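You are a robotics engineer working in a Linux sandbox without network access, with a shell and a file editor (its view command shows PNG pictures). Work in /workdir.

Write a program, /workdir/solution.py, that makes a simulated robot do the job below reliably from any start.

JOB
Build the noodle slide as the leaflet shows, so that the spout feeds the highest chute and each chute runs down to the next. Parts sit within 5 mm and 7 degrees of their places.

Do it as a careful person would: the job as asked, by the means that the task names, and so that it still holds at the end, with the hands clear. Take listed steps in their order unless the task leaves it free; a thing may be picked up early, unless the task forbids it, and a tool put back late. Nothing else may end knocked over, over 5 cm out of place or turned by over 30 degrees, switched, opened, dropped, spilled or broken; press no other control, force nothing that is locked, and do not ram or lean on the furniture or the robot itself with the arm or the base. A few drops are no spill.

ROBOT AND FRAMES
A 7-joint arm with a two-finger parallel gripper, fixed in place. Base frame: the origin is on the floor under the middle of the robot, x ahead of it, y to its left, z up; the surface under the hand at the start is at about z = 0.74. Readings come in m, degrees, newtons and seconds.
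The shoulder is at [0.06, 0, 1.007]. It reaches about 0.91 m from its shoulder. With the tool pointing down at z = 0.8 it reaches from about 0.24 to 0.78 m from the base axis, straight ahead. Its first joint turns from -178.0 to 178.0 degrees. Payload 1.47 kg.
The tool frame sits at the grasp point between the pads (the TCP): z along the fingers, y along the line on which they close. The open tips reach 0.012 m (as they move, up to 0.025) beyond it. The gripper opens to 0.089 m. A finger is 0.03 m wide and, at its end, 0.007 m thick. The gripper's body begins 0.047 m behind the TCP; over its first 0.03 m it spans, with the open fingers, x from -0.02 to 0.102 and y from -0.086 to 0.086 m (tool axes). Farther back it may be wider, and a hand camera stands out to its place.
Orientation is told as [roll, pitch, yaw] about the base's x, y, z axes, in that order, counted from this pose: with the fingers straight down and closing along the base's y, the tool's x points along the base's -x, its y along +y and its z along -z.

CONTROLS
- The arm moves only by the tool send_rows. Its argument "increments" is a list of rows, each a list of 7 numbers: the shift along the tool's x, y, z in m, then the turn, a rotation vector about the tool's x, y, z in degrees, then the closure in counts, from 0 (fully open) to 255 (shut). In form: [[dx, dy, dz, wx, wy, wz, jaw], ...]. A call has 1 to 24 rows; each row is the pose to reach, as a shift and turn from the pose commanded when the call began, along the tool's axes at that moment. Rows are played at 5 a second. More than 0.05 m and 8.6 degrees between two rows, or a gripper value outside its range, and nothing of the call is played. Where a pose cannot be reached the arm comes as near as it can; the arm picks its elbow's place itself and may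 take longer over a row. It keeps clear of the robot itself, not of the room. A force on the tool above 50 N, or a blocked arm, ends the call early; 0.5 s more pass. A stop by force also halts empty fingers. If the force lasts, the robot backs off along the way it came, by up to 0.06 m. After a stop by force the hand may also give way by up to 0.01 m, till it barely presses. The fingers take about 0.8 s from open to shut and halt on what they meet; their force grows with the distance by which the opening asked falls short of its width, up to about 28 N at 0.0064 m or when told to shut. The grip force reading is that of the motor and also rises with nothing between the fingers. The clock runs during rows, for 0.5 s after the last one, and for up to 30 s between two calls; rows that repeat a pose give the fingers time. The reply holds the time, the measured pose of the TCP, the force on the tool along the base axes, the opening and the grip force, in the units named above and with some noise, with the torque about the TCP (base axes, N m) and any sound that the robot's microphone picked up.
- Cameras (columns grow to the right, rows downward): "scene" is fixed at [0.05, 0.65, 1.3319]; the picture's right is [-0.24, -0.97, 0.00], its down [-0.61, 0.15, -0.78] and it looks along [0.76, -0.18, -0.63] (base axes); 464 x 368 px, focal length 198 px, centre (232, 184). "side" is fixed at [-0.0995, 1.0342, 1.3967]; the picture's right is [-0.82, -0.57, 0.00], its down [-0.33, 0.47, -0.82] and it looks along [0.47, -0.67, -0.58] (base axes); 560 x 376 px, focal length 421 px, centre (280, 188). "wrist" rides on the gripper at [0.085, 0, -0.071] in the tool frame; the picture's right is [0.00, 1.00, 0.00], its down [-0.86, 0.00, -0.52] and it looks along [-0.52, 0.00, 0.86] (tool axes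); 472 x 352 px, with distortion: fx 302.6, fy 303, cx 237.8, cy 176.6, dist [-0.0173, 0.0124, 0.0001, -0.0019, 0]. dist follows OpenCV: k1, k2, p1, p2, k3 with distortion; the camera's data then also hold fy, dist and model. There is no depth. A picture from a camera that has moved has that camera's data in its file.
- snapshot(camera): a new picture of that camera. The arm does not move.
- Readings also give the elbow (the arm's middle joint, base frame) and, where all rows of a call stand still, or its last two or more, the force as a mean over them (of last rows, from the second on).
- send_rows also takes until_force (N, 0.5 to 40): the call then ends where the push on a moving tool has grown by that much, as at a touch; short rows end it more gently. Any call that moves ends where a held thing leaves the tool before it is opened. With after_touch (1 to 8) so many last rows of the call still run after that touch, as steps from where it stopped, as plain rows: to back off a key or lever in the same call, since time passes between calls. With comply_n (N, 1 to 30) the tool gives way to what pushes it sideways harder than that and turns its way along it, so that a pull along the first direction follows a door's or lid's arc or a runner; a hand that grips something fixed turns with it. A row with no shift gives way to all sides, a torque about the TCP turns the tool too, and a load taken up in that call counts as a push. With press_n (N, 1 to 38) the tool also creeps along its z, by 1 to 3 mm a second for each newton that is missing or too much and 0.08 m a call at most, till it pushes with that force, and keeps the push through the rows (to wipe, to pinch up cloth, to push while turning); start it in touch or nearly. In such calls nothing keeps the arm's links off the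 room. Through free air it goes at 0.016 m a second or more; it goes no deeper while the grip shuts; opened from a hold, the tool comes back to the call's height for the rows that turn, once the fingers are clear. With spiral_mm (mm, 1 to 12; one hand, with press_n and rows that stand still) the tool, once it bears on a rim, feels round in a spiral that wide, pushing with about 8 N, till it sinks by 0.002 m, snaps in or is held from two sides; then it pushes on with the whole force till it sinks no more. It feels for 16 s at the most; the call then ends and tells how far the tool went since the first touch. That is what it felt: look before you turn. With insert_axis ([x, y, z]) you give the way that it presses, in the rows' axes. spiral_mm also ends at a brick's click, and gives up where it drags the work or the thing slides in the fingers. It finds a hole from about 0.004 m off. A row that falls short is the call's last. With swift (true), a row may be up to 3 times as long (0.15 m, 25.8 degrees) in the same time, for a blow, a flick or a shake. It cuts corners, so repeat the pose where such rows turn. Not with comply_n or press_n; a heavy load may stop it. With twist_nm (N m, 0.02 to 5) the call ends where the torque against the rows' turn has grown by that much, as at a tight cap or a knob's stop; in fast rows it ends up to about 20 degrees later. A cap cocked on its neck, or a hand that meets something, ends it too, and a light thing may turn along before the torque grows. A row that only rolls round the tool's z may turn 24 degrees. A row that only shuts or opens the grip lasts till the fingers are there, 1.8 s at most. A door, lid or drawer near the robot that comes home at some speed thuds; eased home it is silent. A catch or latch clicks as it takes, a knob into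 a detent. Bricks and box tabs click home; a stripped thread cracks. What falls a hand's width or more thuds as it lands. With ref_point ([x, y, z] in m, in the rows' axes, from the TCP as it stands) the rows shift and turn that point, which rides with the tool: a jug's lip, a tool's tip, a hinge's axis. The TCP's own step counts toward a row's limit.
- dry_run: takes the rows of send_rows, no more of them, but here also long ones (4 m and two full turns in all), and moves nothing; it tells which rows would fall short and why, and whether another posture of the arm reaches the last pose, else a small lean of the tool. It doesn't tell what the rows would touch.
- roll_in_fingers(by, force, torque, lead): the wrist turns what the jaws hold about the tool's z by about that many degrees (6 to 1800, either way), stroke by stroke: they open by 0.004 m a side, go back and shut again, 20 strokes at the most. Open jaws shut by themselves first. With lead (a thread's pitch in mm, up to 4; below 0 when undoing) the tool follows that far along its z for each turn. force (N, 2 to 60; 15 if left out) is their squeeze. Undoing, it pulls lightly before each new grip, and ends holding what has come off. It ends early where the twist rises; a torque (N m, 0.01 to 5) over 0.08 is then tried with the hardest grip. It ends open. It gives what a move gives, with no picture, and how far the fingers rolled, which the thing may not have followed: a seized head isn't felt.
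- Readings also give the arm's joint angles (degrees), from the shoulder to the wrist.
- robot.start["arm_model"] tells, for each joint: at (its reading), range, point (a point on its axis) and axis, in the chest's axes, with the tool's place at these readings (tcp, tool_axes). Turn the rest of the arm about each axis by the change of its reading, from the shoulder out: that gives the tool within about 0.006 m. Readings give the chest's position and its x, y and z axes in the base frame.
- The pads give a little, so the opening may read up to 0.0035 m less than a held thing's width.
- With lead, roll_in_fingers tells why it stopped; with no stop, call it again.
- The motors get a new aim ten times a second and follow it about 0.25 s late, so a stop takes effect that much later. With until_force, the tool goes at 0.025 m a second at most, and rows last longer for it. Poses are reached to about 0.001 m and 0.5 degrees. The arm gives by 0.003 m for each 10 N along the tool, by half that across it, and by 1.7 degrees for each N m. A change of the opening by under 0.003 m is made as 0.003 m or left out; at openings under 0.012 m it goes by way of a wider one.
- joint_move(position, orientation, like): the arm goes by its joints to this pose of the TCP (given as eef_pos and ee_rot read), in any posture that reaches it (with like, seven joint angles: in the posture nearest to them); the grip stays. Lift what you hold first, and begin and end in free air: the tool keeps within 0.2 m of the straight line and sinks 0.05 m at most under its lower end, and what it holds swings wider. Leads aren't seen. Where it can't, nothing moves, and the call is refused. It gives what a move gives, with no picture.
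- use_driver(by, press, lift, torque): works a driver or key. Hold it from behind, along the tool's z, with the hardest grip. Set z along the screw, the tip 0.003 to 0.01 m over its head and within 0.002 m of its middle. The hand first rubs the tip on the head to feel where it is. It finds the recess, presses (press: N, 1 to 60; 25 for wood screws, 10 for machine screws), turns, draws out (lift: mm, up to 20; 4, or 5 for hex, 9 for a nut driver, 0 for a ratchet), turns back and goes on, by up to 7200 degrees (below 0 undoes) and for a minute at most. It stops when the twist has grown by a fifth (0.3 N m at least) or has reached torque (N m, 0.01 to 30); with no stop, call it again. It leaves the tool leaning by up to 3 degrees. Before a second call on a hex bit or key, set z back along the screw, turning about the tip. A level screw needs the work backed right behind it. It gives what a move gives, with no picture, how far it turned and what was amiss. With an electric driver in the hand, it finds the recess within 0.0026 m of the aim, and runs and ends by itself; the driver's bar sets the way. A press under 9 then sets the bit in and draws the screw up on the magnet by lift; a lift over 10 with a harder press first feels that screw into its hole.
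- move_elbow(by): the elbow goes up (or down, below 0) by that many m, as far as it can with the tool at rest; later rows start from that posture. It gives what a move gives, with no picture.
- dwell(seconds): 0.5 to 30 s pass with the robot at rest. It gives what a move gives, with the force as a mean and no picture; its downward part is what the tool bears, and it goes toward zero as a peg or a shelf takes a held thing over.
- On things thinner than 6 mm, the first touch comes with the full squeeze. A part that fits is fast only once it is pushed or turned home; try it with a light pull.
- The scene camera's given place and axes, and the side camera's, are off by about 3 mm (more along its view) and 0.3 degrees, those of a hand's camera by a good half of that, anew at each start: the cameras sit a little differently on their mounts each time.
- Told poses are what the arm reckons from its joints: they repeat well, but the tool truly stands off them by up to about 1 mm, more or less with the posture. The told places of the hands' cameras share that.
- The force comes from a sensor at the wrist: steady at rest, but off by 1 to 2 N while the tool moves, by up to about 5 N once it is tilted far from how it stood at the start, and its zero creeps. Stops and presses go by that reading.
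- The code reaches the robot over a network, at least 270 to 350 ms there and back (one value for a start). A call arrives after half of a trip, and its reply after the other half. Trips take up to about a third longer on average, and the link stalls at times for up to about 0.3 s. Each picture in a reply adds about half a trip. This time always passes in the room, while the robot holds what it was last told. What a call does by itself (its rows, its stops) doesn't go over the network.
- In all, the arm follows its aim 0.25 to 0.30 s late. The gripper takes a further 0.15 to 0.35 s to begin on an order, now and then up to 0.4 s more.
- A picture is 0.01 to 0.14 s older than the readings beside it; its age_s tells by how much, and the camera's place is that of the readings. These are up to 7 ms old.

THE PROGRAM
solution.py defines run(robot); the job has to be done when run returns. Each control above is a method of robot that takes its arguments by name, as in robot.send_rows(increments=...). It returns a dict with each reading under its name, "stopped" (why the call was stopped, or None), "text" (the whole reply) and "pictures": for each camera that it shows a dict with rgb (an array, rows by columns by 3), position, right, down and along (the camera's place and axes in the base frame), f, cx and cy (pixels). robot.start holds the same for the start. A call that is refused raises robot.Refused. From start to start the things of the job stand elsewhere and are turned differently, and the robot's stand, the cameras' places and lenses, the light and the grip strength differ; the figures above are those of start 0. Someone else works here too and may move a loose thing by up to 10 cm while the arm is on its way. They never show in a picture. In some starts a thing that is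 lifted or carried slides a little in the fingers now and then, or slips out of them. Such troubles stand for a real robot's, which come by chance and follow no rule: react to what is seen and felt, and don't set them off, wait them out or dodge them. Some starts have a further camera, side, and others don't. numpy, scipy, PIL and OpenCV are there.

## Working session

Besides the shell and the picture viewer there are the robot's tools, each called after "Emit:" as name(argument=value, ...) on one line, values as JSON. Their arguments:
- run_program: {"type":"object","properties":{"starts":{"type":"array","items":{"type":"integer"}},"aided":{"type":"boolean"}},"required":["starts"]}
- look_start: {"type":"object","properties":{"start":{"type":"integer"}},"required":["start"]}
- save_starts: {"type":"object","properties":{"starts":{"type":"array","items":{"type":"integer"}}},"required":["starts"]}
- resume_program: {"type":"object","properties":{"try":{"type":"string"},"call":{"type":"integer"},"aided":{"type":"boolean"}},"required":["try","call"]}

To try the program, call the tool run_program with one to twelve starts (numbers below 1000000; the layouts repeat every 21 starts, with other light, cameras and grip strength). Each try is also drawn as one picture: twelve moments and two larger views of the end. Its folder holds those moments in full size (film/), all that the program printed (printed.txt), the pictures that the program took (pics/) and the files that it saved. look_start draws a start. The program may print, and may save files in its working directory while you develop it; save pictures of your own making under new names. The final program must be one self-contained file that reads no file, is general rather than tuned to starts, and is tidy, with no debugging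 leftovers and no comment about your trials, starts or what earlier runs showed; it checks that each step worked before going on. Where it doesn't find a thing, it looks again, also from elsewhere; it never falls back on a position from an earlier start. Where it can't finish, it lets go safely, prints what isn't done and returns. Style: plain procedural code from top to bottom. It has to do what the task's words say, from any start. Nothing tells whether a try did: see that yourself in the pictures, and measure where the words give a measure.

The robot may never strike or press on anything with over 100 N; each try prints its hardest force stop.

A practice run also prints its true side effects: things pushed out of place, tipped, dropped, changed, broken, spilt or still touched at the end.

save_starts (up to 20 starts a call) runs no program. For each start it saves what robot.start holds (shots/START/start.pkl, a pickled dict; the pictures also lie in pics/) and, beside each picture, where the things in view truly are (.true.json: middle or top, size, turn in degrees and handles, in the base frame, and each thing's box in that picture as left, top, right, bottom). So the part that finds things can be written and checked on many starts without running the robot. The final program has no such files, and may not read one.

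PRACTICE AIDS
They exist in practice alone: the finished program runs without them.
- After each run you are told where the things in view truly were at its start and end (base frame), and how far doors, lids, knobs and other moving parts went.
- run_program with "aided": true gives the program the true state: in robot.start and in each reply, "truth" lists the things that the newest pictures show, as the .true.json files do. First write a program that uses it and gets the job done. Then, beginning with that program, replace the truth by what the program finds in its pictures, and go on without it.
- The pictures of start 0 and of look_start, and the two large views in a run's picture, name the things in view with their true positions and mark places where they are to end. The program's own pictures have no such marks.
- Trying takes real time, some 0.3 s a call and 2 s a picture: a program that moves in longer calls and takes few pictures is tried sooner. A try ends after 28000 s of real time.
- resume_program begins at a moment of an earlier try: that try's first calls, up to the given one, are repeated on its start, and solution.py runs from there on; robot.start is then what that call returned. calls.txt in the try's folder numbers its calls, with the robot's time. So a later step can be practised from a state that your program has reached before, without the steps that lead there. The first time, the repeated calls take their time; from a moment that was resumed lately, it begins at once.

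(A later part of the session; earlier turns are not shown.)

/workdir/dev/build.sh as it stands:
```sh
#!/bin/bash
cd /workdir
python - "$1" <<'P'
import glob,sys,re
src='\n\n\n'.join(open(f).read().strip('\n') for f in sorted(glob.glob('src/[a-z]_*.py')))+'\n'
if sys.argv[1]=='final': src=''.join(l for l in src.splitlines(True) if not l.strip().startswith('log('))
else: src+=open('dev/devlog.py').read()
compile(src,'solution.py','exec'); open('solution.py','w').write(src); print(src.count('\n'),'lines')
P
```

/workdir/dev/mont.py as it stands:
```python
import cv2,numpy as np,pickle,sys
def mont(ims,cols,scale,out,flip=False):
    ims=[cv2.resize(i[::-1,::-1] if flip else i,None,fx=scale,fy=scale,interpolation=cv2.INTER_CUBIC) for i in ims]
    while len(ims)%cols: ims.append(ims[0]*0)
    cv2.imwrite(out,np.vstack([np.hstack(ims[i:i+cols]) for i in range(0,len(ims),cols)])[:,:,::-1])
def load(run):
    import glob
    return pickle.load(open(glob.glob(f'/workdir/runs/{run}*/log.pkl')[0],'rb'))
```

```bash
cd /workdir; cat src/d_see.py src/g_look.py
```

```text
# ---------------------------------------------------------------- pictures and fitting shapes to them

def camera_frame(picture):
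    T = np.eye(4)
    u, _, v = np.linalg.svd(np.c_[picture['right'], picture['down'], picture['along']])
    T[:3, :3], T[:3, 3] = u @ v, picture['position']
    return T


def make_view(picture, hand, width):
    """The picture without distortion, with the camera's frame and the depth at which each pixel meets a finger."""
    K = np.array([[picture['f'], 0, picture['cx']], [0, picture.get('fy', picture['f']), picture['cy']], [0, 0, 1]])
    size = picture['rgb'].shape[1::-1]
    maps = cv2.initUndistortRectifyMap(K, np.array(picture.get('dist', [0] * 5), float), None, K, size, cv2.CV_32FC1)
    rgb = cv2.remap(np.ascontiguousarray(picture['rgb']), *maps, cv2.INTER_CUBIC, borderMode=cv2.BORDER_REPLICATE)
    depth = finger_depth(K, size, width)
    return SimpleNamespace(told=hand @ S.mount, K=K, size=size, rgb=rgb, depth=depth, fingers=depth < 1,
                           image=cv2.GaussianBlur(rgb.astype(np.float32), (0, 0), 0.7))


def finger_depth(K, size, width):
    camera, depth = S.mount @ S.trim, np.ones(size[::-1], np.float32)
    rays = np.dstack([*np.meshgrid(*map(np.arange, size)), depth]) @ (camera[:3, :3] @ inverse(K)).T
    for low, high in hand_boxes(width)[:8]:
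        a, b = (low - 0.0005 - camera[:3, 3]) / rays, (high + 0.0005 - camera[:3, 3]) / rays
        enter, leave = np.minimum(a, b).max(2), np.maximum(a, b).min(2)
        depth = np.where((enter < leave) & (enter > 0), np.minimum(depth, enter), depth)
    return ndimage.minimum_filter(depth, 5).astype(np.float32)


def to_camera(view):
    return inverse(view.told @ S.trim)


def pixels(view, points):
    return points[..., :2] / np.maximum(points[..., 2:], 0.01) * np.diag(view.K)[:2] + view.K[:2, 2]


def in_picture(view, points, border=4):
    """Which points (camera frame) are inside the picture and not behind a finger."""
    spots = pixels(view, points)
    inside = ((spots > border) & (spots < np.array(view.size) - 1 - border)).all(-1) & (points[..., 2] > 0.02)
    at = np.where(inside[..., None], spots, 0).round().astype(int)
    return inside & (~view.fingers[at[..., 1], at[..., 0]] | (points[..., 2] < view.depth[at[..., 1], at[..., 0]] + 0.002))


def covered(points, triangles):
    """Which points (camera frame) lie behind one of the triangles."""
    triangles = triangles[np.linalg.det(triangles) < -1e-12]
    if not len(triangles) or not len(points):
        return np.zeros(len(points), bool)
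    shares = inverse(triangles.transpose(0, 2, 1)).astype(np.float32) @ points.T.astype(np.float32)
    return ((shares.min(1) >= 0) & (shares.sum(1) > 1 + 0.0006 / np.linalg.norm(points, axis=1))).any(0)


def visible_edges(kind, T, view, others=()):
    """Numbers of the shape's edge points that show in the view; others are (kind, frame) that may hide them."""
    model, camera = S.shapes[kind], to_camera(view)
    M = camera @ T
    facing = ((inverse(M)[:3, 3] - model.edge)[:, None] * model.normals).sum(2) > 0
    shown = np.flatnonzero((facing[:, 0] != facing[:, 1]) | (model.crease & facing.all(1)))
    points = apply(M, model.edge[shown])
    keep = in_picture(view, points)
    for other, at in [(kind, T), *others]:
        if not keep.any():
            break
        outline = pixels(view, apply(camera @ at, S.shapes[other].skin[::10]))
        spots = pixels(view, points)
        near = keep & ((spots > outline.min(0) - 15) & (spots < outline.max(0) + 15)).all(1)
        if near.any():
            keep[near] = ~covered(points[near], apply(camera @ at, S.shapes[other].triangles))
    return shown[keep]


def edge_peaks(kind, T, view, shown, reach):
    """Looks across each edge point: its place, the normal, and for each step along that an edge's offset and weight."""
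    model, M = S.shapes[kind], to_camera(view) @ T
    spots = pixels(view, apply(M, model.edge[shown]))
    along = unit(1e4 * (pixels(view, apply(M, model.edge[shown] + 1e-4 * model.along[shown])) - spots))
    across, steps = along[:, ::-1] * [1, -1], np.arange(-reach - 0.75, reach + 0.76, 0.25)
    strip = np.zeros((len(shown), len(steps), 3))
    for k in (-1.5, 0, 1.5) if len(shown) else ():
        at = ((spots + k * along)[:, None] + steps[:, None] * across[:, None]).astype(np.float32)
        strip += cv2.remap(view.image, at, None, cv2.INTER_CUBIC, borderMode=cv2.BORDER_REPLICATE) / 3
    slope = np.linalg.norm(strip[:, 4:] - strip[:, :-4], axis=2)
    a, b, c = slope[:, :-2], slope[:, 1:-1], slope[:, 2:]
    offsets = steps[3:-3] + 0.25 * np.clip(0.5 * (a - c) / np.minimum(a - 2 * b + c, -1e-6), -1, 1)
    return spots, across, offsets, ((b >= a) & (b > c)) * (0.7 * b ** 2 / (b ** 2 + 36) + 0.3 * b / (b + 25))


def edge_matches(kind, T, view, shown, reach):
    """For each edge point the nearest clear edge in the picture: its place, the normal and a weight."""
    spots, across, offsets, weights = edge_peaks(kind, T, view, shown, reach)
    best = np.arange(len(shown)), (weights * np.exp(-0.5 * (offsets / (1.5 * reach)) ** 2)).argmax(1)
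    return spots + offsets[best][:, None] * across, across, weights[best]


def nudge(x):
    T = np.eye(4)
    T[:3, :3], T[:3, 3] = Rotation.from_rotvec(x[3:]).as_matrix(), x[:3]
    return T


def slopes(misses, x):
    miss = misses(x)
    return miss, np.array([(misses(x + 1e-5 * e) - miss) / 1e-5 for e in np.eye(len(x))]).T


def robust_step(misses, weights, x, spread, scale):
    """One robust least-squares step on x, which is drawn toward zero by its spread."""
    miss, J = slopes(misses, x)
    J, step = J * spread, np.zeros(len(x))
    for _ in range(6):
        w = weights / (1 + ((miss + J @ step) / scale) ** 2)
        step = -np.linalg.solve(J.T @ (J * w[:, None]) + 4 * np.eye(len(x)), J.T @ (w * miss) + 4 * x / spread)
    return x + step * spread


def best_step(misses, peaks, x, spread):
    """Tries a shrinking swarm of steps on x; returns the one that lays most edge points on peaks."""
    rng = np.random.default_rng(0)
    rows = rng.permutation(len(peaks))[:300]
    J, peaks = slopes(misses, x)[1][rows].astype(np.float32), np.pad(peaks[rows], [(0, 0), (12, 12)])
    shape = np.linalg.cholesky(inverse(J.T @ J / max(1, len(rows)) / (peaks.shape[1] / 14) ** 2 + np.diag(spread ** -2.0)))
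    swarm, offsets = np.zeros((1, 6)), np.arange(-12, 13) / 4
    for size, blur in ((1, 1.6), (0.4, 1.1), (0.2, 0.8), (0.1, 0.7), (0.05, 0.7)):
        swarm = np.vstack([swarm, swarm[rng.integers(len(swarm), size=600)] + size * rng.normal(size=(600, 6)) @ shape.T])
        merit = ndimage.grey_dilation(np.log(peaks + 1e-3), structure=-0.5 * (offsets[None] / blur) ** 2)
        at = np.clip(4 * swarm.astype(np.float32) @ J.T + peaks.shape[1] / 2, 0, peaks.shape[1] - 1).astype(int)
        score = np.exp(merit)[np.arange(len(rows)), at].sum(1) - 0.004 * len(rows) * (((x + swarm) / spread) ** 2).sum(1)
        swarm = swarm[np.argsort(-score)[:20]]
    return x + swarm[0]


def fit(kind, T, views, spread, others=(), axes=None, reaches=None):
    """Moves the shape onto the pictures' edges. spread: how freely it shifts (m) and turns (rad) in the frame axes."""
    axes = frame(*T[:3, 3]) if axes is None else axes
    local, x, spread = inverse(axes) @ T, np.zeros(6), np.array(spread) + 1e-7
    edge, cameras = S.shapes[kind].edge, [to_camera(view) for view in views]
    wide = int(np.clip(3.2 / np.linalg.norm(views[0].told[:3, 3] - apply(T, edge).mean(0)), 6, 18))
    for reach in reaches or (wide, max(4, wide // 3), 2, 1.5):
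        shown = [visible_edges(kind, T, view, others) for view in views]
        found = [(edge_peaks if reach > 3 else edge_matches)(kind, T, view, k, reach) for view, k in zip(views, shown)]

        def misses(x):
            at = axes @ nudge(x) @ local
            return np.concatenate([((pixels(view, apply(camera @ at, edge[k])) - spots) * across).sum(1)
                                   for view, camera, k, (spots, across, *_) in zip(views, cameras, shown, found)])

        weights = np.concatenate([each[-1] for each in found])
        if len(weights):
            x = best_step(misses, weights, x, spread) if reach > 3 else robust_step(misses, weights, x, spread, 0.35 * reach)
        T = axes @ nudge(x) @ local
    return T


def edge_score(kind, T, views, others=(), detail=False, blur=0.8):
    """The share of the shape's visible edges that the pictures confirm, and how many points that rests on."""
    marks = []
    for view in views:
        shown = visible_edges(kind, T, view, others)
        shown = shown[S.shapes[kind].detail[shown]] if detail else shown
        spots, _, offsets, weights = edge_peaks(kind, T, view, shown, round(2.5 * blur))
        glare = S.shapes[kind].light[shown] & (view.image[tuple(spots.round().astype(int).T[::-1])].min(1) > 243)
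        marks += list(np.maximum((weights * np.exp(-0.5 * (offsets / blur) ** 2)).max(1), 0.4 * glare))
    return sum(marks) / max(1, len(marks)), len(marks)


def flattened(view, image, plane, size, cell, border):
    """The picture laid onto a plane, as a grid of this size and cell that is centred on the plane's origin."""
    grid = np.array([[cell, 0, -cell * (size[0] - 1) / 2], [0, cell, -cell * (size[1] - 1) / 2], [0, 0, 0], [0, 0, 1]])
    return cv2.warpPerspective(image, view.K @ (to_camera(view) @ plane)[:3] @ grid, size,
                               flags=cv2.INTER_LINEAR | cv2.WARP_INVERSE_MAP, borderMode=border)


def spot_basin(view):
    """The frame at which the empty basin's pattern fits this view best, and how well."""
    x, y = np.meshgrid(np.arange(-37, 38) * 4.0, np.arange(-28, 29) * 4.0)
    pattern = np.where((abs(x) > 139) | (abs(y) > 103), 0.6, 0.0)
    pattern[abs(np.hypot(x - RING[0], y - RING[1]) - 29) < 3] = 1
    pattern[abs(np.maximum(abs(x - PUMP_FRAME[0]), abs(y - PUMP_FRAME[1])) - 24.5) < 3] = 1
    for px, py in PEGS.values():
        pattern[np.hypot(x - px, y - py) < 19] = 1
    pattern = cv2.GaussianBlur(pattern.astype(np.float32), (0, 0), 1.2)
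    bright = cv2.GaussianBlur(view.image[..., 0], (0, 0), 2)
    eye, along = view.told[:3, 3], view.told[:3, 2]
    middle = eye + along * (TABLE + 0.018 - eye[2]) / along[2]
    best = (-1, None)
    for yaw in range(0, 360, 4):
        plane = frame(*middle, yaw=yaw)
        match = cv2.matchTemplate(flattened(view, bright, plane, (235, 217), 0.004, cv2.BORDER_REPLICATE), pattern, cv2.TM_CCOEFF_NORMED)
        _, score, _, (i, j) = cv2.minMaxLoc(match)
        if score > best[0]:
            best = (score, plane @ frame((i - 80) * 0.004, (j - 80) * 0.004, -0.018))
    return best


# ---------------------------------------------------------------- looking round

EYE = np.array([[0, 0, 1, 0], [1, 0, 0, 0], [0, 1, 0, 0], [0, 0, 0, 1.0]])
SURVEY = [(0, -0.1), (-0.3, -0.12), (-0.3, 0.12), (0, 0.1), (0.3, 0.12), (0.3, -0.12)]


def snap():
    take_reading(S.robot.dwell(seconds=0.5), S.aim)
    return make_view(S.robot.snapshot(camera='wrist')['pictures']['wrist'], tool(), S.reading['grip_width'])


def look_at(target, distance, views):
    """Adds a view of the target to the views, from another side than those that show it already."""
    cameras = np.array([frame(*target, yaw, pitch) @ frame(-distance * share) @ EYE
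                        for yaw in range(0, 360, 20) for pitch in (54, 66, 78, 90, 102, 114) for share in (0.9, 1.1)])
    tools = cameras @ inverse(S.mount)
    q, cost = postures(tools)
    cost += abs(q - joints()).sum(1) / 500 + 1.5 * (1 + cameras[:, 2, 2]) + np.maximum(0, -25 - q[:, 1]) / 5
    for view in views:
        if in_picture(view, apply(to_camera(view), target), 30):
            apart = np.linalg.norm(cameras[:, :3, 2] - unit(target - view.told[:3, 3]), axis=1)
            cost += 3 * np.exp(-(apart / 0.35) ** 2) + 0.7 * np.exp(-(angle_between(cameras, view.told) / 60) ** 2)
    cloud = world()
    order = np.argsort(cost)[:np.isfinite(cost).sum()]
    roomy = (k for k, gap in zip(order, clearances(q[order], FULL_OPEN, cloud)) if gap > 0.025)
    if len(order) and any(travel(tools[k], q[k], cloud) for k in islice(roomy, 5)):
        set_jaw(FULL_OPEN)
        views.append(snap())


def showing(kind, T, views):
    """The views that show most of a thing, the nearest first."""
    points = apply(T, S.shapes[kind].skin[::20])
    views = [view for view in views if in_picture(view, apply(to_camera(view), points)).mean() > 0.5]
    return sorted(views, key=lambda view: np.linalg.norm(view.told[:3, 3] - T[:3, 3]))


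def fit_basin(T, views):
    """The basin's frame near T, if the views confirm it."""
    views = showing('basin', T, views)[:4] or views[-1:]
    others = [('basin wall', T)] + [(part.kind, T @ part.place) for part in S.parts if part.place is not None]
    others += [(S.held.kind, tool() @ S.held.in_hand)] if S.held else []
    found = fit('basin', T, views, [0.004, 0.004, 0.001, 0, 0, 0.02], others)
    score, count = edge_score('basin', found, views, others)
    log('basin score %.2f %d' % (score, count), ((found - T)[:3, 3] * 1e3).round(1), round(yaw_of(found) - yaw_of(T), 1))
    if count < 60:
        return S.basin
    return frame(*found[:2, 3], T[2, 3], yaw_of(found)) if score > 0.38 else None


def set_basin(T):
    S.basin = T
    for part in S.parts:
        if part.place is not None:
            part.T = T @ part.place


def find_basin(targets):
    """Looks at one target after the other till the basin shows."""
    views = []
    for target in targets:
        count = len(views)
        look_at(target, 0.5, views)
        if len(views) > count:
            score, T = spot_basin(views[-1])
            T = fit_basin(T, views[-1:]) if score > 0.35 else None
            if T is not None:
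                return set_basin(T)
    raise Trouble('the basin is not in sight')


def free_places(kind):
    """The steps' places (basin frame) that are open to a part of this kind."""
    taken = [part.place[:3, 3] for part in S.parts if part.place is not None]
    return [step.places for step in S.steps if step.kind == kind and not any(np.allclose(step.places[0, :3, 3], at) for at in taken)]


def note(part, T, score, views):
    """Notes a part that was fitted at T as seated, if the views agree with that as well, or else as loose or lost."""
    part.T, part.place = None, None
    for places in free_places(part.kind):
        seats = S.basin @ places
        k = angle_between(seats, T).argmin()
        near = showing(part.kind, seats[k], views)[:5]
        if near and np.linalg.norm((seats[k] - T)[:3, 3]) < 0.016:
            snug = confidence(part.kind, fit(part.kind, seats[k], near, SNUG, things(), reaches=FINE), near, things())
            log('snug %.2f' % snug)
            if snug > max(SURE - 0.04, score - 0.08):
                part.T, part.place = seats[k], places[k]
    if part.T is None and score > SURE:
        part.T = frame(*T[:2, 3], TABLE, yaw_of(T)) if upright(T) else T
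    log('note', part.kind, '%.2f' % score, 'lost' if part.T is None else 'loose' if part.place is None else 'seated', part=part, T=T)


def refit(part, views, spread=None):
    """Fits a part anew where it is taken to be."""
    if spread or upright(part.T) or part.place is not None:
        return note(part, *settle(part.kind, part.T, views, things(part), spread or (ON_TABLE if upright(part.T) else LOOSE)), views)
    for view in showing(part.kind, part.T, views)[:5]:
        mark_news(view, things(part))
    note(part, *settle_fallen(part.kind, part.T, views, things(part)), views)


def carries(part):
    """Whether another part is seated on this one."""
    return part.place is not None and any(other.place is not None and np.allclose(other.place[:2, 3], part.place[:2, 3])
                                          and other.place[2, 3] > part.place[2, 3] for other in S.parts)


def check_parts(views):
    """Fits the known parts anew where the views show them, and forgets those that are no longer there."""
    for part in sorted((part for part in S.parts if part.T is not None), key=lambda part: -part.T[2, 3]):
        if not carries(part) and len(showing(part.kind, part.T, views)) > 1:
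            refit(part, views)


def search_parts(views, fallen):
    """Looks in the views for the parts whose places are unknown; returns whether all are known now."""
    lost = [part for part in S.parts if part.T is None]
    for kind, T in locate([part.kind for part in lost], views, fallen) if lost else ():
        part = next(part for part in lost if part.kind == kind and part.T is None)
        note(part, T, confidence(kind, T, showing(kind, T, views)[:5], things()), views)
    return all(part.T is not None for part in S.parts)


def survey(views, rounds):
    """Adds views of the whole work area."""
    for x, y in (SURVEY + SURVEY[::-1])[:6 * rounds]:
        look_at(apply(S.area, np.array([x, y, 0.03])), 0.5, views)


def first_look():
    """Finds the basin, the camera's true seat, the parts and whatever else stands about."""
    S.floor, S.basin = TABLE + 0.28, None
    S.parts = [SimpleNamespace(kind=step.kind, T=None, place=None, moves=0) for step in S.steps]
    find_basin([np.r_[S.shoulder[:2] + radius * np.array([np.cos(turn), np.sin(turn)]), TABLE]
                for radius in (0.56, 0.7, 0.4) for turn in np.radians([40, 5, -35, -70, 75])])
    S.area, views = frame(*S.basin[:2, 3], TABLE, yaw_of(S.basin)), []
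    survey(views, 2)
    T = fit_basin(S.basin, views)
    if T is None:
        raise Trouble('the basin has moved')
    set_basin(calibrate(T, views))
    if not search_parts(views, False):
        survey(views, 1)
        search_parts(views, False) or search_parts(views, True)
    S.clutter = map_clutter(views, things()[1:])
    S.floor = TABLE + 0.05
    for _ in range(4):
        look_at(S.basin[:3, 3], 0.27, views)
    set_basin(calibrate(S.basin, views + views[-4:]))
    S.floor, S.surveyed = TABLE, True
    log('survey', views=views)


def rise():
    """Takes the empty hand up, over the height of anything loose."""
    hand = tool()
    if hand[2, 3] < TABLE + 0.26:
        line(hand @ frame(z=-0.03))
        q = raised(joints(), [TABLE + 0.27])[0]
        if q is not None and path_clear([joints(), q], S.reading['grip_width'], world(), None, 0.008):
            joint_move(forward(q)[0][0], q)


def take_stock(near):
    """Looks again, first round the place of a trouble and then everywhere, till all things are accounted for."""
    rise()
    S.floor, views = TABLE + 0.17, []
    try:
        for target in [near] * 3 + [S.basin[:3, 3]] * 2:
            look_at(np.r_[target[:2], TABLE + 0.05], 0.42, views)
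        T = fit_basin(S.basin, views)
        if T is None:
            find_basin([S.basin[:3, 3]] * 4)
        else:
            set_basin(T)
        for attempt in range(3):
            check_parts(views)
            if search_parts(views, True):
                break
            survey(views, 1)
        S.floor = TABLE + 0.1
        for part in S.parts:
            if part.T is not None and part.place is None and not upright(part.T):
                for _ in range(3):
                    look_at(apply(part.T, S.shapes[part.kind].skin).mean(0), 0.28, views)
                refit(part, views)
    finally:
        S.floor = TABLE
        log('stock', views=views)
```

```bash
cd /workdir; cat src/e_find.py; cat dev/devlog.py dev/hook_drop.py
```

```text
# ---------------------------------------------------------------- finding things by colour

HUES = [(GREEN, -0.3, -1.1), (GREEN, -0.18, -0.7), (GREEN, -0.05, -0.9), (PALE, 0, -0.22), (PALE, 0, -0.42),
        (BLUE, -0.3, 0.18), (BLUE, -0.7, 0.35), (WHITE, 0.01, -0.04), (WHITE, 0.06, -0.12), (DARK, -0.15, -0.1),
        (WOOD, 0.11, -0.27), (WOOD, 0.17, -0.45), (WOOD, 0.2, -0.75)]


def chroma(rgb):
    logs = np.log(np.maximum(rgb, 1))
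    return logs[..., ::2] - logs[..., 1:2]


def calibrate(basin, views):
    """Finds the camera's true seat on the hand and its colour cast from views of the empty basin; returns the basin's frame."""
    spread = np.array([0.01, 0.01, 0.0003, 1e-7, 1e-7, 0.05] + [0.004] * 3 + [0.008] * 3)
    x, edge, T = np.zeros(12), S.shapes['basin'].edge, basin
    x[6:] = *S.trim[:3, 3], *Rotation.from_matrix(S.trim[:3, :3]).as_rotvec()
    for reach in (4, 3, 2, 1.5, 1.5):
        shown = [visible_edges('basin', T, view, [('basin wall', T)]) for view in views]
        found = [edge_matches('basin', T, view, k, reach) for view, k in zip(views, shown)]

        def misses(x):
            return np.concatenate([((pixels(view, apply(inverse(view.told @ nudge(x[6:])) @ basin @ nudge(x[:6]), edge[k])) - spots) * across).sum(1)
                                   for view, k, (spots, across, _) in zip(views, shown, found)])

        x = robust_step(misses, np.concatenate([w for _, _, w in found]), x, spread, 0.35 * reach)
        T, S.trim = basin @ nudge(x[:6]), nudge(x[6:])
    if any(count > 200 and score < 0.3 for score, count in (edge_score('basin', T, [view], [('basin wall', T)], blur=1.2) for view in views)):
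        raise Trouble('the basin has moved')
    discs = np.vstack([circle(14, PEG_FOOT) + (*place, 0) for place in PEGS.values()]) / 1000
    samples = []
    for view in views:
        points = apply(to_camera(view) @ T, discs)
        at = pixels(view, points[in_picture(view, points)]).round().astype(int)
        samples += list(chroma(view.image[at[:, 1], at[:, 0]]))
    S.cast = np.array([1, 0.7]) * (np.median(samples, 0) - (0, -0.3))
    return T


def colour_labels(view):
    """The colour class of each pixel."""
    hues = np.array(HUES)
    distance = (((chroma(view.image) - S.cast)[..., None, :] - hues[:, 1:]) ** 2 * (1, 0.25)).sum(-1)
    labels = hues[distance.argmin(-1), 0].astype(np.uint8)
    light = view.image.max(2)
    around = cv2.medianBlur(light.astype(np.uint8), 61)
    labels[np.isin(labels, (WHITE, PALE)) & (light < np.minimum(0.5 * around + 20, 120))] = DARK
    warm = labels == WOOD
    gy, gx = np.gradient(np.log(light + 15)) * cv2.erode(warm.astype(np.uint8), np.ones((3, 3), np.uint8))
    xx, xy, yy = (cv2.GaussianBlur(product, (0, 0), 3) for product in (gx * gx, gx * gy, gy * gy))
    labels[warm & ((xx + yy) / 2 - np.hypot((xx - yy) / 2, xy) > 0.026 ** 2)] = WICKER
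    return labels


CELL, GRID, TABLE_FRONT = 0.004, (281, 201), -0.25
RESTS = {'short post': [(90, 0)], 'medium post': [(90, 0)], 'tall post': [(90, 0)], 'riser': [(92, 0)], 'pump': [(90, 0)],
         'strainer': [(89, 0), (180, 0)], 'spout': [(15, 92), (15, -92), (180, 0)], 'chute': [(0, 85), (0, -85), (173, 0), (28, 0)]}


def colour_shares(views):
    """For each colour and each cell over the table round the basin, the share of the views that show that colour there."""
    shares = np.zeros((43, GRID[1], GRID[0], 6), np.float32)
    for view in views:
        marks = (colour_labels(view)[..., None] == np.arange(6)).astype(np.float32)
        marks[..., 5] = 1
        marks[view.fingers] = 0
        for k, layer in enumerate(shares):
            layer += flattened(view, marks, S.area @ frame(z=k * CELL), GRID, CELL, cv2.BORDER_CONSTANT)
    return np.ascontiguousarray(np.moveaxis(shares[..., :5] / np.maximum(shares[..., 5:] + 0.3, 2.3), 3, 0))


def resting(kind, pitch, roll):
    """The frame of a part that rests on the origin, turned over by these angles."""
    T = frame(pitch=pitch, roll=roll)
    points = apply(T, S.shapes[kind].skin)
    return shifted(T, -np.r_[points.mean(0)[:2], points[:, 2].min()]) if pitch or roll else T


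def probes(kind, rest):
    """Points on a resting part that show from above and points just beside it, with their colours and weights."""
    model, rng = S.shapes[kind], np.random.default_rng(0)
    skin, beside = apply(rest, model.skin), apply(rest, model.skin + 0.009 * model.outward)
    shown, clear = 0, 0
    for yaw in (0, 90, 180, 270):
        camera = inverse(frame(yaw=yaw, pitch=25) @ frame(z=0.5, pitch=180))
        triangles = apply(camera @ rest, model.triangles)
        shown = shown + ~covered(apply(camera, skin), triangles)
        clear = clear + ~covered(2 * apply(camera, beside), triangles) * (beside[:, 2] > 0)
    on, off = (rng.choice(len(skin), 150, p=odds / odds.sum()) for odds in (shown, clear ** 2))
    return np.vstack([skin[on], beside[off]]), model.paint[np.r_[on, on]], np.repeat([1 / 150, -1 / 150], 150)


def guesses(kind, shares, rests):
    """Likely frames of a part by the colour shares, with their scores, the best first."""
    pad = 32
    padded, found = np.pad(shares, [(0, 0), (0, 3), (pad, pad), (pad, pad)]), []
    for pitch, roll in rests:
        rest = resting(kind, pitch, roll)
        points, colours, weights = probes(kind, rest)
        round_part = kind not in ('chute', 'spout', 'pump') and pitch % 180 == 0
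        yaws = [0] if round_part else range(0, 90 if (kind, pitch) == ('pump', 0) else 360, 10)
        scores = np.zeros((len(yaws), GRID[1], GRID[0]), np.float32)
        for score, yaw in zip(scores, yaws):
            cells = (apply(frame(yaw=yaw), points) / CELL).round().astype(int) + (pad, pad, 0)
            for (i, j, k), colour, weight in zip(cells, colours, weights):
                cv2.scaleAdd(padded[colour, k, j:j + GRID[1], i:i + GRID[0]], weight, score, score)
        peaks = (scores == ndimage.maximum_filter(scores, (9, 13, 13), mode='wrap')) & (scores > 0.05)
        found += [(scores[n, j, i], S.area @ frame((i - GRID[0] // 2) * CELL, (j - GRID[1] // 2) * CELL, 0, yaws[n]) @ rest)
                  for n, j, i in np.argwhere(peaks)]
    return sorted(found, key=lambda guess: -guess[0])


def sight_table(kind):
    """Points on a part's skin with their colours, directions round it, and the area that each point shows toward each."""
    model, k = S.shapes[kind], np.arange(120) + 0.5
    pick = np.arange(0, len(model.skin), len(model.skin) // 260)
    ways = np.c_[np.sqrt(1 - (k / 60 - 1) ** 2)[:, None] * np.c_[np.cos(2.4 * k), np.sin(2.4 * k)], k / 60 - 1]
    areas = [np.maximum(0, model.outward[pick] @ way) * ~covered(model.skin[pick] - way, model.triangles - way) for way in ways]
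    return model.skin[pick], model.paint[pick], ways, np.array(areas)


def mark_news(view, known):
    """Notes in a view where it shows each colour anew (1) or shows another (-1), and how deep the known things leave it open."""
    points, paint = apply(to_camera(view), skin_of(known)), np.concatenate([S.shapes[kind].paint for kind, _ in known])
    inside = in_picture(view, points, 0)
    nearest = np.full(view.size[::-1], 8000 + WOOD)
    np.minimum.at(nearest, tuple(pixels(view, points[inside]).round().astype(int).T[::-1]), (points[inside, 2] * 1000).astype(int) * 8 + paint[inside])
    (depth, expected), labels = np.divmod(ndimage.minimum_filter(nearest, 7), 8), colour_labels(view)
    old = (labels == expected) | ((labels == PALE) & (expected == GREEN))
    kindred = [(PALE,), (GREEN, WHITE), (), (PALE,), ()]
    marks = [np.where(labels == colour, 1.0 * ~old, np.isin(labels, near) - 1.0) * ~view.fingers for colour, near in enumerate(kindred)]
    view.news, view.open = ndimage.gaussian_filter(marks, (0, 1.5, 1.5)), np.where(old, depth / 1000 + 0.006, 9)


def cover(kind, frames, views):
    """For each frame, how much new colour in the views the part would explain, and how much of it would show."""
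    skin, paint, ways, areas = S.sights[kind]
    explained, shown = 0, 1e-9
    for view in views:
        M = to_camera(view) @ frames
        points = apply(M, skin)
        i, j = np.moveaxis(np.clip(pixels(view, points) + 0.5, 0, np.array(view.size) - 1).astype(int), -1, 0)
        area = areas[((M[:, None, :3, 3] @ M[:, :3, :3])[:, 0] @ ways.T).argmin(1)] * (points[..., 2] < view.open[j, i])
        explained, shown = explained + (area * view.news[paint, j, i]).sum(1), shown + area.sum(1)
    return explained, shown


def tumble(kind, T, views):
    """The frame near T, turned any way, in which the part best explains new colours in the views; and how well."""
    rng, skin = np.random.default_rng(0), S.sights[kind][0]
    middle, turn, swarm = frame(*skin.mean(0)), 0.007 / np.sqrt(skin.var(0).sum() - skin.var(0)), T[None]
    for size in (1, 1, 0.6, 0.4, 0.3, 0.2, 0.13, 0.08):
        moves = np.tile(np.eye(4), (300, 1, 1))
        moves[:, :3, 3] = size * rng.normal(0, 0.008, (300, 3))
        moves[:, :3, :3] = Rotation.from_rotvec(size * rng.normal(0, turn, (300, 3))).as_matrix()
        swarm = np.vstack([swarm, swarm[rng.integers(len(swarm), size=300)] @ middle @ moves @ inverse(middle)])
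        swarm[:, 2, 3] += np.maximum(0, TABLE - apply(swarm, skin)[..., 2].min(1))
        swarm = swarm[np.argsort(-cover(kind, swarm, views)[0])[:12]]
    return swarm[0], np.divide(*cover(kind, swarm, views))[0]


ON_TABLE = [0.006, 0.006, 0.0025, 0, 0, 0.15]
SNUG = [0.0015, 0.0015, 0.001, 0.012, 0.012, 0.04]
PROPPED = [0.006, 0.006, 0.0025, 0.02, 0.02, 0.15]
LOOSE = [0.006, 0.006, 0.005, 0.08, 0.08, 0.12]
FINE, SURE = (5, 2, 1.5), 0.42


def confidence(kind, T, views, others, by_detail=False):
    """How well the pictures confirm a thing's edges; by_detail gives its telling detail half of the say."""
    (whole, count), (detail, few) = edge_score(kind, T, views, others), edge_score(kind, T, views, others, True)
    return ((whole + detail) / 2 if (by_detail or kind == 'chute') and few > 8 else whole) * min(1, count / 50)


def look_alikes(kind, T, views, others):
    """Frames that a fit could take for T: turned about the part's axis or, for a chute, shifted along its trough."""
    if kind in PEGS or kind == 'riser':
        return [T @ frame(yaw=yaw) for yaw in (-30, -15, 15, 30, 45)]
    scans = {'spout': [T @ frame(yaw=yaw) for yaw in range(0, 360, 6)],
             'chute': [T @ frame(x, 0, -0.123 * x) for x in np.arange(-0.06, 0.06, 0.002) if abs(x) > 0.005]}
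    return heapq.nlargest(1, scans.get(kind, []), lambda at: edge_score(kind, at, views[:2], others, True, 2)[0])


def flips(kind, T):
    """Frames in which a part turned over fills much the same space as in T."""
    if kind == 'chute':
        return [T @ RIM @ frame(yaw=180) @ inverse(RIM)]
    middle = frame(z=LENGTHS[kind] / 2000)
    turns = [(0, 180), (0, 90), (0, -90), (90, 0), (-90, 0)][:5 if kind == 'pump' else 1]
    return [T @ middle @ frame(pitch=pitch, roll=roll) @ inverse(middle) for pitch, roll in turns]


def settle(kind, T, views, others, spread):
    """Fits a guessed part to the views, and its look-alikes too; returns the best frame and its confidence."""
    views = showing(kind, T, views)[:5]
    if not views:
        return T, 0
    found = [fit(kind, T, views, spread, others)]
    if spread is not PROPPED:
        found += [fit(kind, at, views, spread, others, reaches=FINE) for at in look_alikes(kind, found[0], views, others)]
    if kind == 'chute' and spread is ON_TABLE:
        found.append(fit(kind, fit(kind, T @ frame(yaw=180), views, spread, others), views, spread, others))
    scores = [confidence(kind, at, views, others, True) + 0.02 * (at is found[0]) for at in found]
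    T = fit(kind, found[np.argmax(scores)], views, spread, others, reaches=FINE)
    return T, confidence(kind, T, views, others)


def openness(T, views):
    """How much more a strainer's top than its bottom looks open in the views: a bright rim round a dark inside."""
    total = 0
    for view in views:
        M = to_camera(view) @ T
        for z, sign in ((0.048, 1), (0, -1)):
            facing, rings = sign * unit(inverse(M)[:3, 3] - [0, 0, z])[2], apply(M, np.array([circle(r, z) for r in (0.024, 0.018)]))
            if facing > 0.3 and in_picture(view, rings).all():
                rim, inside = np.median(view.image[tuple(pixels(view, rings).round().astype(int).T[::-1])][..., 1], 0)
                total += sign * facing * np.clip(np.log((rim + 5) / (inside + 5)) - 0.2, -0.2, 0.2)
    return total / len(views)


def odds(kind, T, views):
    """What speaks for or against a part lying so, apart from its edges and colours."""
    on_its_peg = kind in SHOULDERS and tilt_of(T) > 150
    return (openness(T, views) if kind == 'strainer' else 0) - 0.15 * on_its_peg - 50 * max(0, TABLE - 0.003 - bottom(kind, T))


def settle_fallen(kind, T, views, others):
    """Fits a part that may lie any way up to views with their news marked; returns the best frame and its confidence."""
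    views = showing(kind, T, views)[:5]
    if not views:
        return T, 0
    turned = np.array([T] + [at if kind == 'strainer' else tumble(kind, at, views)[0] for at in flips(kind, T)])
    found = [settle(kind, at, views, others, LOOSE) for at in turned[np.argsort(-cover(kind, turned, views)[0])[:3]]]
    explained, shown = cover(kind, np.array([at for at, _ in found]), views)
    scores = [confidence(kind, at, views, others, True) + odds(kind, at, views) for at, _ in found]
    log('ways', kind, np.round(scores, 2), (explained / shown.max()).round(2), [round(tilt_of(at)) for at, _ in found], quiet=True)
    return found[np.argmax(scores + explained / shown.max())]


def bottom(kind, T):
    return apply(T, S.shapes[kind].skin)[:, 2].min()


def skin_of(things):
    return np.vstack([np.zeros((0, 3))] + [apply(T, S.shapes[kind].skin) for kind, T in things])


def overlaps(kind, T, things):
    """Whether a part in this frame would take the place of one of the things."""
    near = [thing for thing in things if np.linalg.norm(thing[1][:3, 3] - T[:3, 3]) < 0.25]
    return bool(near) and (cKDTree(skin_of(near)).query(apply(T, S.shapes[kind].skin[::5]))[0] < 0.008).mean() > 0.3


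def upright(T):
    """Whether a part with this frame stands on the table."""
    return abs(T[2, 3] - TABLE) < 0.005 and tilt_of(T) < 4


def standing_options(kind, count, shares, views):
    """(colour score, frame, edge score) of places where a part may stand on the table."""
    known = things()[2:]
    fresh = (guess for guess in guesses(kind, shares, [(0, 0)]) if not overlaps(kind, guess[1], known))
    return [(colour, *settle(kind, T, views, known, ON_TABLE)) for colour, T in islice(fresh, 4 * count)]


def fallen_options(kind, count, shares, views):
    """(colour score, frame, edge score) of ways in which a part may have come to rest anywhere, or on one of its seats."""
    known, tumbled, options = things(), [], []
    fresh = (guess for guess in guesses(kind, shares, [(0, 0)] + RESTS[kind]) if not overlaps(kind, guess[1], known[2:]))
    seats = [(0.4, S.basin @ places[0] @ frame(z=0.006)) for places in free_places(kind)]
    for colour, T in seats + list(islice(fresh, 8 + 6 * count)):
        if near := showing(kind, T, views)[:6]:
            T, match = tumble(kind, T, near)
            tumbled.append((colour / 2 + match / 3, T))
    tried = []
    for colour, T in sorted(tumbled, key=lambda option: -option[0]):
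        if len(tried) < 3 + 3 * count and not any(np.linalg.norm((at - T)[:3, 3]) < 0.01 and angle_between(at, T) < 30 for at in tried):
            tried.append(T)
            options.append((colour, *settle_fallen(kind, T, views, known)))
    return options


def locate(kinds, views, fallen):
    """Finds parts of these kinds in the views, apart from the known ones; fallen ones may lie any way."""
    shares, options = colour_shares(views), []
    for view in views if fallen else ():
        mark_news(view, things())
    for kind in dict.fromkeys(kinds):
        for colour, T, edges in (fallen_options if fallen else standing_options)(kind, kinds.count(kind), shares, views):
            edges -= 0.08 * sum(other == kind and np.linalg.norm((at - T)[:3, 3]) < 0.02 for other, at in S.mirages)
            log('option', kind, '%.2f %.2f' % (colour, edges), T=T, quiet=True)
            if edges > max(SURE, 0.56 - 0.5 * colour) and bottom(kind, T) > TABLE - 0.006:
                options.append((edges + 0.5 * colour + fallen * odds(kind, T, views), kind, T))
    found, wanted = [], list(kinds)
    for score, kind, T in sorted(options, key=lambda option: -option[0]):
        if kind in wanted and not overlaps(kind, T, things()[2:] + found):
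            found.append((kind, T))
            wanted.remove(kind)
    return found


def map_clutter(views, things):
    """Points that wrap whatever else stands on the table: the space through which no view sees bare wood."""
    size, cell, heights = (121, 91), 0.01, np.arange(0.01, 0.28, 0.01)
    clear = np.zeros((len(heights), size[1], size[0]), bool)
    for view in views:
        labels = colour_labels(view)
        bare = np.isin(labels, (WOOD, WICKER)) | ((labels == PALE) & (view.image[..., 0] > 240))
        bare = cv2.morphologyEx(bare.astype(np.uint8), cv2.MORPH_OPEN, np.ones((5, 5), np.uint8))
        _, patches, stats, _ = cv2.connectedComponentsWithStats(bare)
        bare[stats[patches, cv2.CC_STAT_AREA] < 600] = 0
        for kind, T in things:
            corners = apply(to_camera(view) @ T, S.shapes[kind].skin[::3])
            if corners[:, 2].min() > 0.03:
                outline = cv2.convexHull(pixels(view, corners).round().astype(np.int32))
                cv2.polylines(cv2.fillConvexPoly(bare, outline, 1), [outline], True, 1, 9)
        bare = cv2.erode(bare * ~view.fingers, np.ones((3, 3), np.uint8)).astype(np.float32)
        clear |= np.array([flattened(view, bare, S.area @ frame(z=z), size, cell, cv2.BORDER_CONSTANT) > 0.9 for z in heights])
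    y, x = np.mgrid[:size[1], :size[0]]
    ground = apply(S.area, np.stack([x - size[0] // 2, y - size[1] // 2, 0 * x], -1) * cell)
    over_table = (y > size[1] // 2 + TABLE_FRONT / cell) & (np.linalg.norm(ground[..., :2], axis=-1) > 0.24)
    taken = ndimage.binary_dilation(~clear[0] & over_table, np.ones((1, 3)))
    depth = (y - np.maximum.accumulate(np.where(taken, 0, y), 0)) * cell
    tops = (~clear * heights[:, None, None] * (heights[:, None, None] <= np.maximum(0.085, 1.45 * depth + 0.01))).max(0)
    solid = heights[:, None, None] <= ndimage.maximum_filter(tops * taken, 3) * taken
    k, j, i = np.nonzero(solid & ~ndimage.binary_erosion(np.pad(solid, [(1, 0), (0, 0), (0, 0)], 'edge'))[1:])
    return ground[j, i] + heights[k, None] * [0, 0, 1]


# ---- dev logging
import pickle, time as _time
LOGS = []
_KIND = {'chute': 'bamboo chute', 'strainer': 'noodle strainer', 'pump': 'water pump', 'riser': 'riser pipe', 'spout': 'spout head'}
_MID = {'short post': (0, 0, .032), 'medium post': (0, 0, .0535), 'tall post': (0, 0, .075), 'riser': (0, 0, .083), 'pump': (0, 0, .027), 'strainer': (0, 0, .024), 'spout': (.018, 0, .016), 'chute': (0, 0, .026)}
def _slim(v): return dict(rgb=v.rgb, told=v.told, K=v.K, depth=v.depth.astype(np.float16)[v.fingers], fingers=np.packbits(v.fingers))
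def log(*a, quiet=False, part=None, T=None, view=None, views=None, **more):
    txt = ' '.join(str(x) for x in a)[:150]
    truth = getattr(S, 'truth', None)
    if part is not None and T is not None and truth:
        m = apply(T, np.array(_MID[part.kind])); c = [t for t in truth if t['name'] == _KIND.get(part.kind, part.kind)]
        if c:
            t = min(c, key=lambda t: np.linalg.norm(t['centre'] - m)); per = 360 if part.kind in ('chute', 'spout') else 90
            txt += ' err %s yaw %.0f tilt %.0f/%d' % (((m - t['centre']) * 1e3).round().astype(int).tolist(), (yaw_of(T) - t['yaw'] + per / 2) % per - per / 2, tilt_of(T), t['tilt'])
    txt = '%4.0f ' % S.reading['time'] + txt
    LOGS.append(dict(txt=txt, quiet=quiet, kind=part and part.kind, T=T, view=view and _slim(view), views=views and [_slim(v) for v in views], more=more, truth=truth,
                     reading={k: v for k, v in S.reading.items() if k not in ('pictures', 'text', 'truth', 'arm_model')}, basin=S.basin, trim=S.trim, cast=getattr(S, 'cast', None),
                     area=getattr(S, 'area', None), clutter=S.clutter if views else None, held=S.held and (S.held.kind, S.held.in_hand), parts=[(p.kind, p.T, p.place) for p in S.parts]))
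    open('trace.txt', 'a').write(txt + '\n')
class _Robot:
    def __init__(s, r): s.r = r; s.start = r.start; s.Refused = r.Refused
    def __getattr__(s, name):
        def f(**k):
            out = getattr(s.r, name)(**k)
            if out.get('truth'): S.truth = out['truth']
            if out.get('stopped') and 'until_force' not in k: open('trace.txt', 'a').write('STOP %s %s\n' % (name, out['stopped']))
            return out
        return f
_run = run
_print = print
def print(*a):
    log('PRINT', *a); _print(*a)
def run(robot):
    t0 = _time.process_time()
    try: _run(_Robot(robot))
    finally:
        pickle.dump((robot.start, LOGS), open('log.pkl', 'wb')); _print('cpu %.0f' % (_time.process_time() - t0))


_joint_move = joint_move
_dropped = []
def joint_move(goal, q):
    rng = np.random.default_rng(int(abs(S.reading['time']) * 1000))
    part = S.held
    if part and not any(p is part for p in _dropped) and (part.kind in DROP_KINDS):
        _dropped.append(part)
        if rng.random() < DROP_P:
            via = joints() + (q - joints()) * rng.uniform(.25, .9)
            _joint_move(forward(via)[0][0], via)
            S.held.T, S.held = None, None
            set_jaw(part.width + 0.008)
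            raise Trouble('DROP ' + part.kind)
    return _joint_move(goal, q)
```

```bash
cd /workdir; cat dev/lib.py dev/tr.sh dev/rec.sh dev/ed.py; ls; ls tries 2>/dev/null | tail -20
```

```text
import sys,glob,pickle,time,os
sys.path.insert(0,'/workdir/dev')
from mont import *
for f in sorted(glob.glob('/workdir/src/[a-z]_*.py')):
    exec(compile(open(f).read(),f,'exec'))
np.set_printoptions(suppress=True,precision=4,linewidth=200)
LOG=[]
def log(*a,**k): LOG.append(" ".join(map(str,a)))
KIND={'short post':'short post','medium post':'medium post','tall post':'tall post','bamboo chute':'chute','noodle strainer':'strainer','water pump':'pump','riser pipe':'riser','spout head':'spout','slide basin':'basin'}
def init(start):
    S.reading=start; S.jaw=0; S.floor=TABLE
    S.arm={k:np.array(v,float) for k,v in start['arm_model'].items()}; S.chest=np.array(start['chest position']); S.shoulder=S.chest+S.arm['point'][1]
    S.mount=inverse(tool())@camera_frame(start['pictures']['wrist']); S.trim=np.eye(4)
    if not hasattr(S,'shapes'): S.shapes=kit_shapes()
def survey_data(s):
    L=pickle.load(open(glob.glob(f'/workdir/runs/01[123]_start{s}/log.pkl')[0],'rb'))
    init(L[0][1])
    views=[make_view(r['pictures']['wrist'],FULL_OPEN) for n,r in L[1:]]
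    for v,(n,r) in zip(views,L[1:]): v.name=n
    truth=[]
    for n,r in L[::-1]:
        tr=r['truth']
        if any(t['name']=='slide basin' for t in tr): break
    for t in tr:
        k=KIND.get(t['name'])
        if k:
            m=t['centre']; T=frame(m[0],m[1],TABLE,yaw=t['yaw'])
            if k=='spout': T=T@frame(-0.018)
            truth.append((k,T))
    return L,views,truth
def render(view,things):
    lab=np.full(view.size[::-1],255,np.uint8); tris=[];cols=[]
    for k,T in things:
        for kk in ([k,'basin wall'] if k=='basin' else [k]):
            t=apply(to_camera(view)@T,S.shapes[kk].triangles); keep=(np.linalg.det(t)<0)&(t[...,2].min(1)>.03)
            tris.append(t[keep]); cols.append(S.shapes[kk].colours[keep]+(100 if kk=='basin wall' else 0))
    tris=np.vstack(tris); cols=np.concatenate(cols)
    d=np.linalg.norm(tris.mean(1),axis=1)+(cols>=100)*10
    P=(pixels(view,tris)*16).round().astype(np.int32)
    for i in np.argsort(-d): cv2.fillConvexPoly(lab,P[i],int(cols[i]%100),cv2.LINE_8,4)
    return lab
def overlay(view,things,scale=2,colour=(255,0,0)):
    im=cv2.resize(view.rgb,None,fx=scale,fy=scale,interpolation=cv2.INTER_CUBIC)
    for k,T in things:
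        sh=visible_edges(k,T,view); P=(pixels(view,apply(to_camera(view)@T,S.shapes[k].edge[sh]))+.5)*scale-.5
        for p in P: im[int(round(p[1])),int(round(p[0]))]=colour
    return im
def fat(d):
    v=SimpleNamespace(**d); v.size=v.rgb.shape[1::-1]; v.image=cv2.GaussianBlur(v.rgb.astype(np.float32),(0,0),.7)
    v.fingers=np.unpackbits(d['fingers'])[:v.size[0]*v.size[1]].reshape(v.size[::-1])>0
    if 'depth' in d: v.depth=np.ones(v.size[::-1],np.float32); v.depth[v.fingers]=d['depth']
    else:
        m=S.mount; S.mount=nominal(); v.depth=finger_depth(v.K,v.size,v.width); v.fingers=v.depth<1; S.mount=m
    return v
def nominal():
    m=S.mount.copy(); m[:3,3]=.085,0,-.0705; return m
def rigid(e):
    v=fat(e['view'])
    if 'depth' not in e['view']: v.told=tool()@nominal()
    return v
def trace(run):
    run=run.split('/')[0]
    start,L=pickle.load(open(sorted(glob.glob(f'/workdir/runs/{run}*/log.pkl'),key=len)[0],'rb')); init(start); S.steps=steps(); return L
def restore(e):
    S.clutter=e["clutter"] if e.get("clutter") is not None else getattr(S,"clutter",np.zeros((1,3)))
    S.reading=e['reading']; S.basin=e['basin']; S.trim=e['trim']; S.cast=e['cast']; S.area=e['area']; S.held=None
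    S.parts=[SimpleNamespace(kind=k,T=T,place=p) for k,T,p in e['parts']]
    if e['held']:
        S.held=min([p for p in S.parts if p.kind==e['held'][0] and p.place is None and p.T is not None],key=lambda p:0); S.held.in_hand=e['held'][1]
def rv(T): return np.r_[T[:3,3]*1e3,Rotation.from_matrix(T[:3,:3]).as_rotvec(degrees=True)].round(1)
MID={'short post': (0, 0, .032), 'medium post': (0, 0, .0535), 'tall post': (0, 0, .075), 'riser': (0, 0, .083), 'pump': (0, 0, .027), 'strainer': (0, 0, .024), 'spout': (.018, 0, .016), 'chute': (0, 0, .026)}
def true_T(e,kind,near):
    c=[t for t in e['truth'] if KIND.get(t['name'])==kind]
    if not c: return None,None
    t=min(c,key=lambda t:np.linalg.norm(t['centre']-apply(near,np.array(MID[kind]))))
    return frame(*t['centre'],t['yaw'])@frame(*-np.array(MID[kind])),t['tilt']
def errs(kind,T,G):
    per=360 if kind in('chute','spout') else 90
    return ((apply(T,np.array(MID[kind]))-apply(G,np.array(MID[kind])))*1e3).round(1), 0 if kind=='strainer' else round((yaw_of(T)-yaw_of(G)+per/2)%per-per/2)
def entries(pat,tags,kinds=None):
    for run in sorted(r for p in pat.split(',') for r in glob.glob('/workdir/runs/'+(p[:-1] if p[-1]=='/' else p+'*')) if os.path.exists(r+'/log.pkl')):
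        for e in trace(os.path.basename(run)+'/../'+os.path.basename(run)):
            w=e['txt'].split()
            if w[1] in tags and (kinds is None or e['kind'] in kinds):
                restore(e); e['id']=os.path.basename(run).replace('_start','s')+'@'+w[0]; yield e
#!/bin/bash
# tr.sh run from to : notable events only (ALL=1 for everything)
F=" option\| ways \| plan \| line\| snug\| basin score 0.[5-9]\| note .* 0.[5-9]. \(seated\|loose\)\| near\| there 0.[5-9]\|[0-9] put\| stock\| held 0.[5-9]. w [0-9./]* *err\|hand 0.[5-9]. slid [0-2]\.\| gap -\?[0-2]\."
[ -n "$ALL" ] && F=" line *$"
grep -v "$F" /workdir/runs/$1/trace.txt | awk -v a=${2:-0} -v b=${3:-99999} '($1+0>=a && $1+0<=b) || $1=="STOP"' | sed 's/stopped in row [0-9]*: //; s/; the commanded.*//; s/ tilt 0\/0//; s/, /,/g; s/  */ /g; s/chute on the //; s/price //' | cut -c1-80 | paste -sd'|' | sed 's/| /|/g'
#!/bin/bash
# rec.sh run [from to]: only the recovery-related events
grep -v " option\| ways \| plan \| line\| snug\| basin score\| note .* seated\| near\| there 0.[5-9]\| stock\|hand 0.[5-9]. slid [0-2]\.\| gap -\?[0-2]\.[0-9] *$\| press \| gap 1[0-4]\|== .* seat\| note .* 0.[5-9]. loose err \[-\?[012], -\?[012], -\?[012]\] yaw -\?[0-9]* tilt [01]/0\|put err \[-\?[012], -\?[012], -\?[0123]\] yaw -\?[0-9]* tilt [01]/[01]$\|held 0.[5-9].* err \[-\?[012], -\?[012], -\?[012]\] yaw -\?[0-9]* tilt [01]/[01]$" /workdir/runs/$1/trace.txt | awk -v a=${2:-0} -v b=${3:-99999} '($1+0>=a && $1+0<=b) || $1=="STOP"' | sed 's/stopped in row [0-9]*: //; s/; the commanded.*//; s/ tilt 0\/0//; s/, /,/g; s/  */ /g; s/chute on the //; s/price //; s/ err//; s/ yaw / y/; s/ tilt / t/; s/PRINT //; s/ loose//' | cut -c1-70 | paste -sd'|' | sed 's/| /|/g'
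def sub(f,a,b):
    f='/workdir/src/'+f; s=open(f).read(); assert s.count(a)==1,(f,a,s.count(a)); open(f,'w').write(s.replace(a,b))
def between(f,a,b,new):
    f='/workdir/src/'+f; s=open(f).read(); i=s.index(a); j=s.index(b,i) if b else len(s); open(f,'w').write(s[:i]+new+s[j:])
dev
pics
runs
shots
solution.py
src
start0
v
```

```bash
cd /workdir; dev/build.sh final; grep -c "DROP" solution.py; cp -r src dev/src_023
```

```text
1594 lines
0
```

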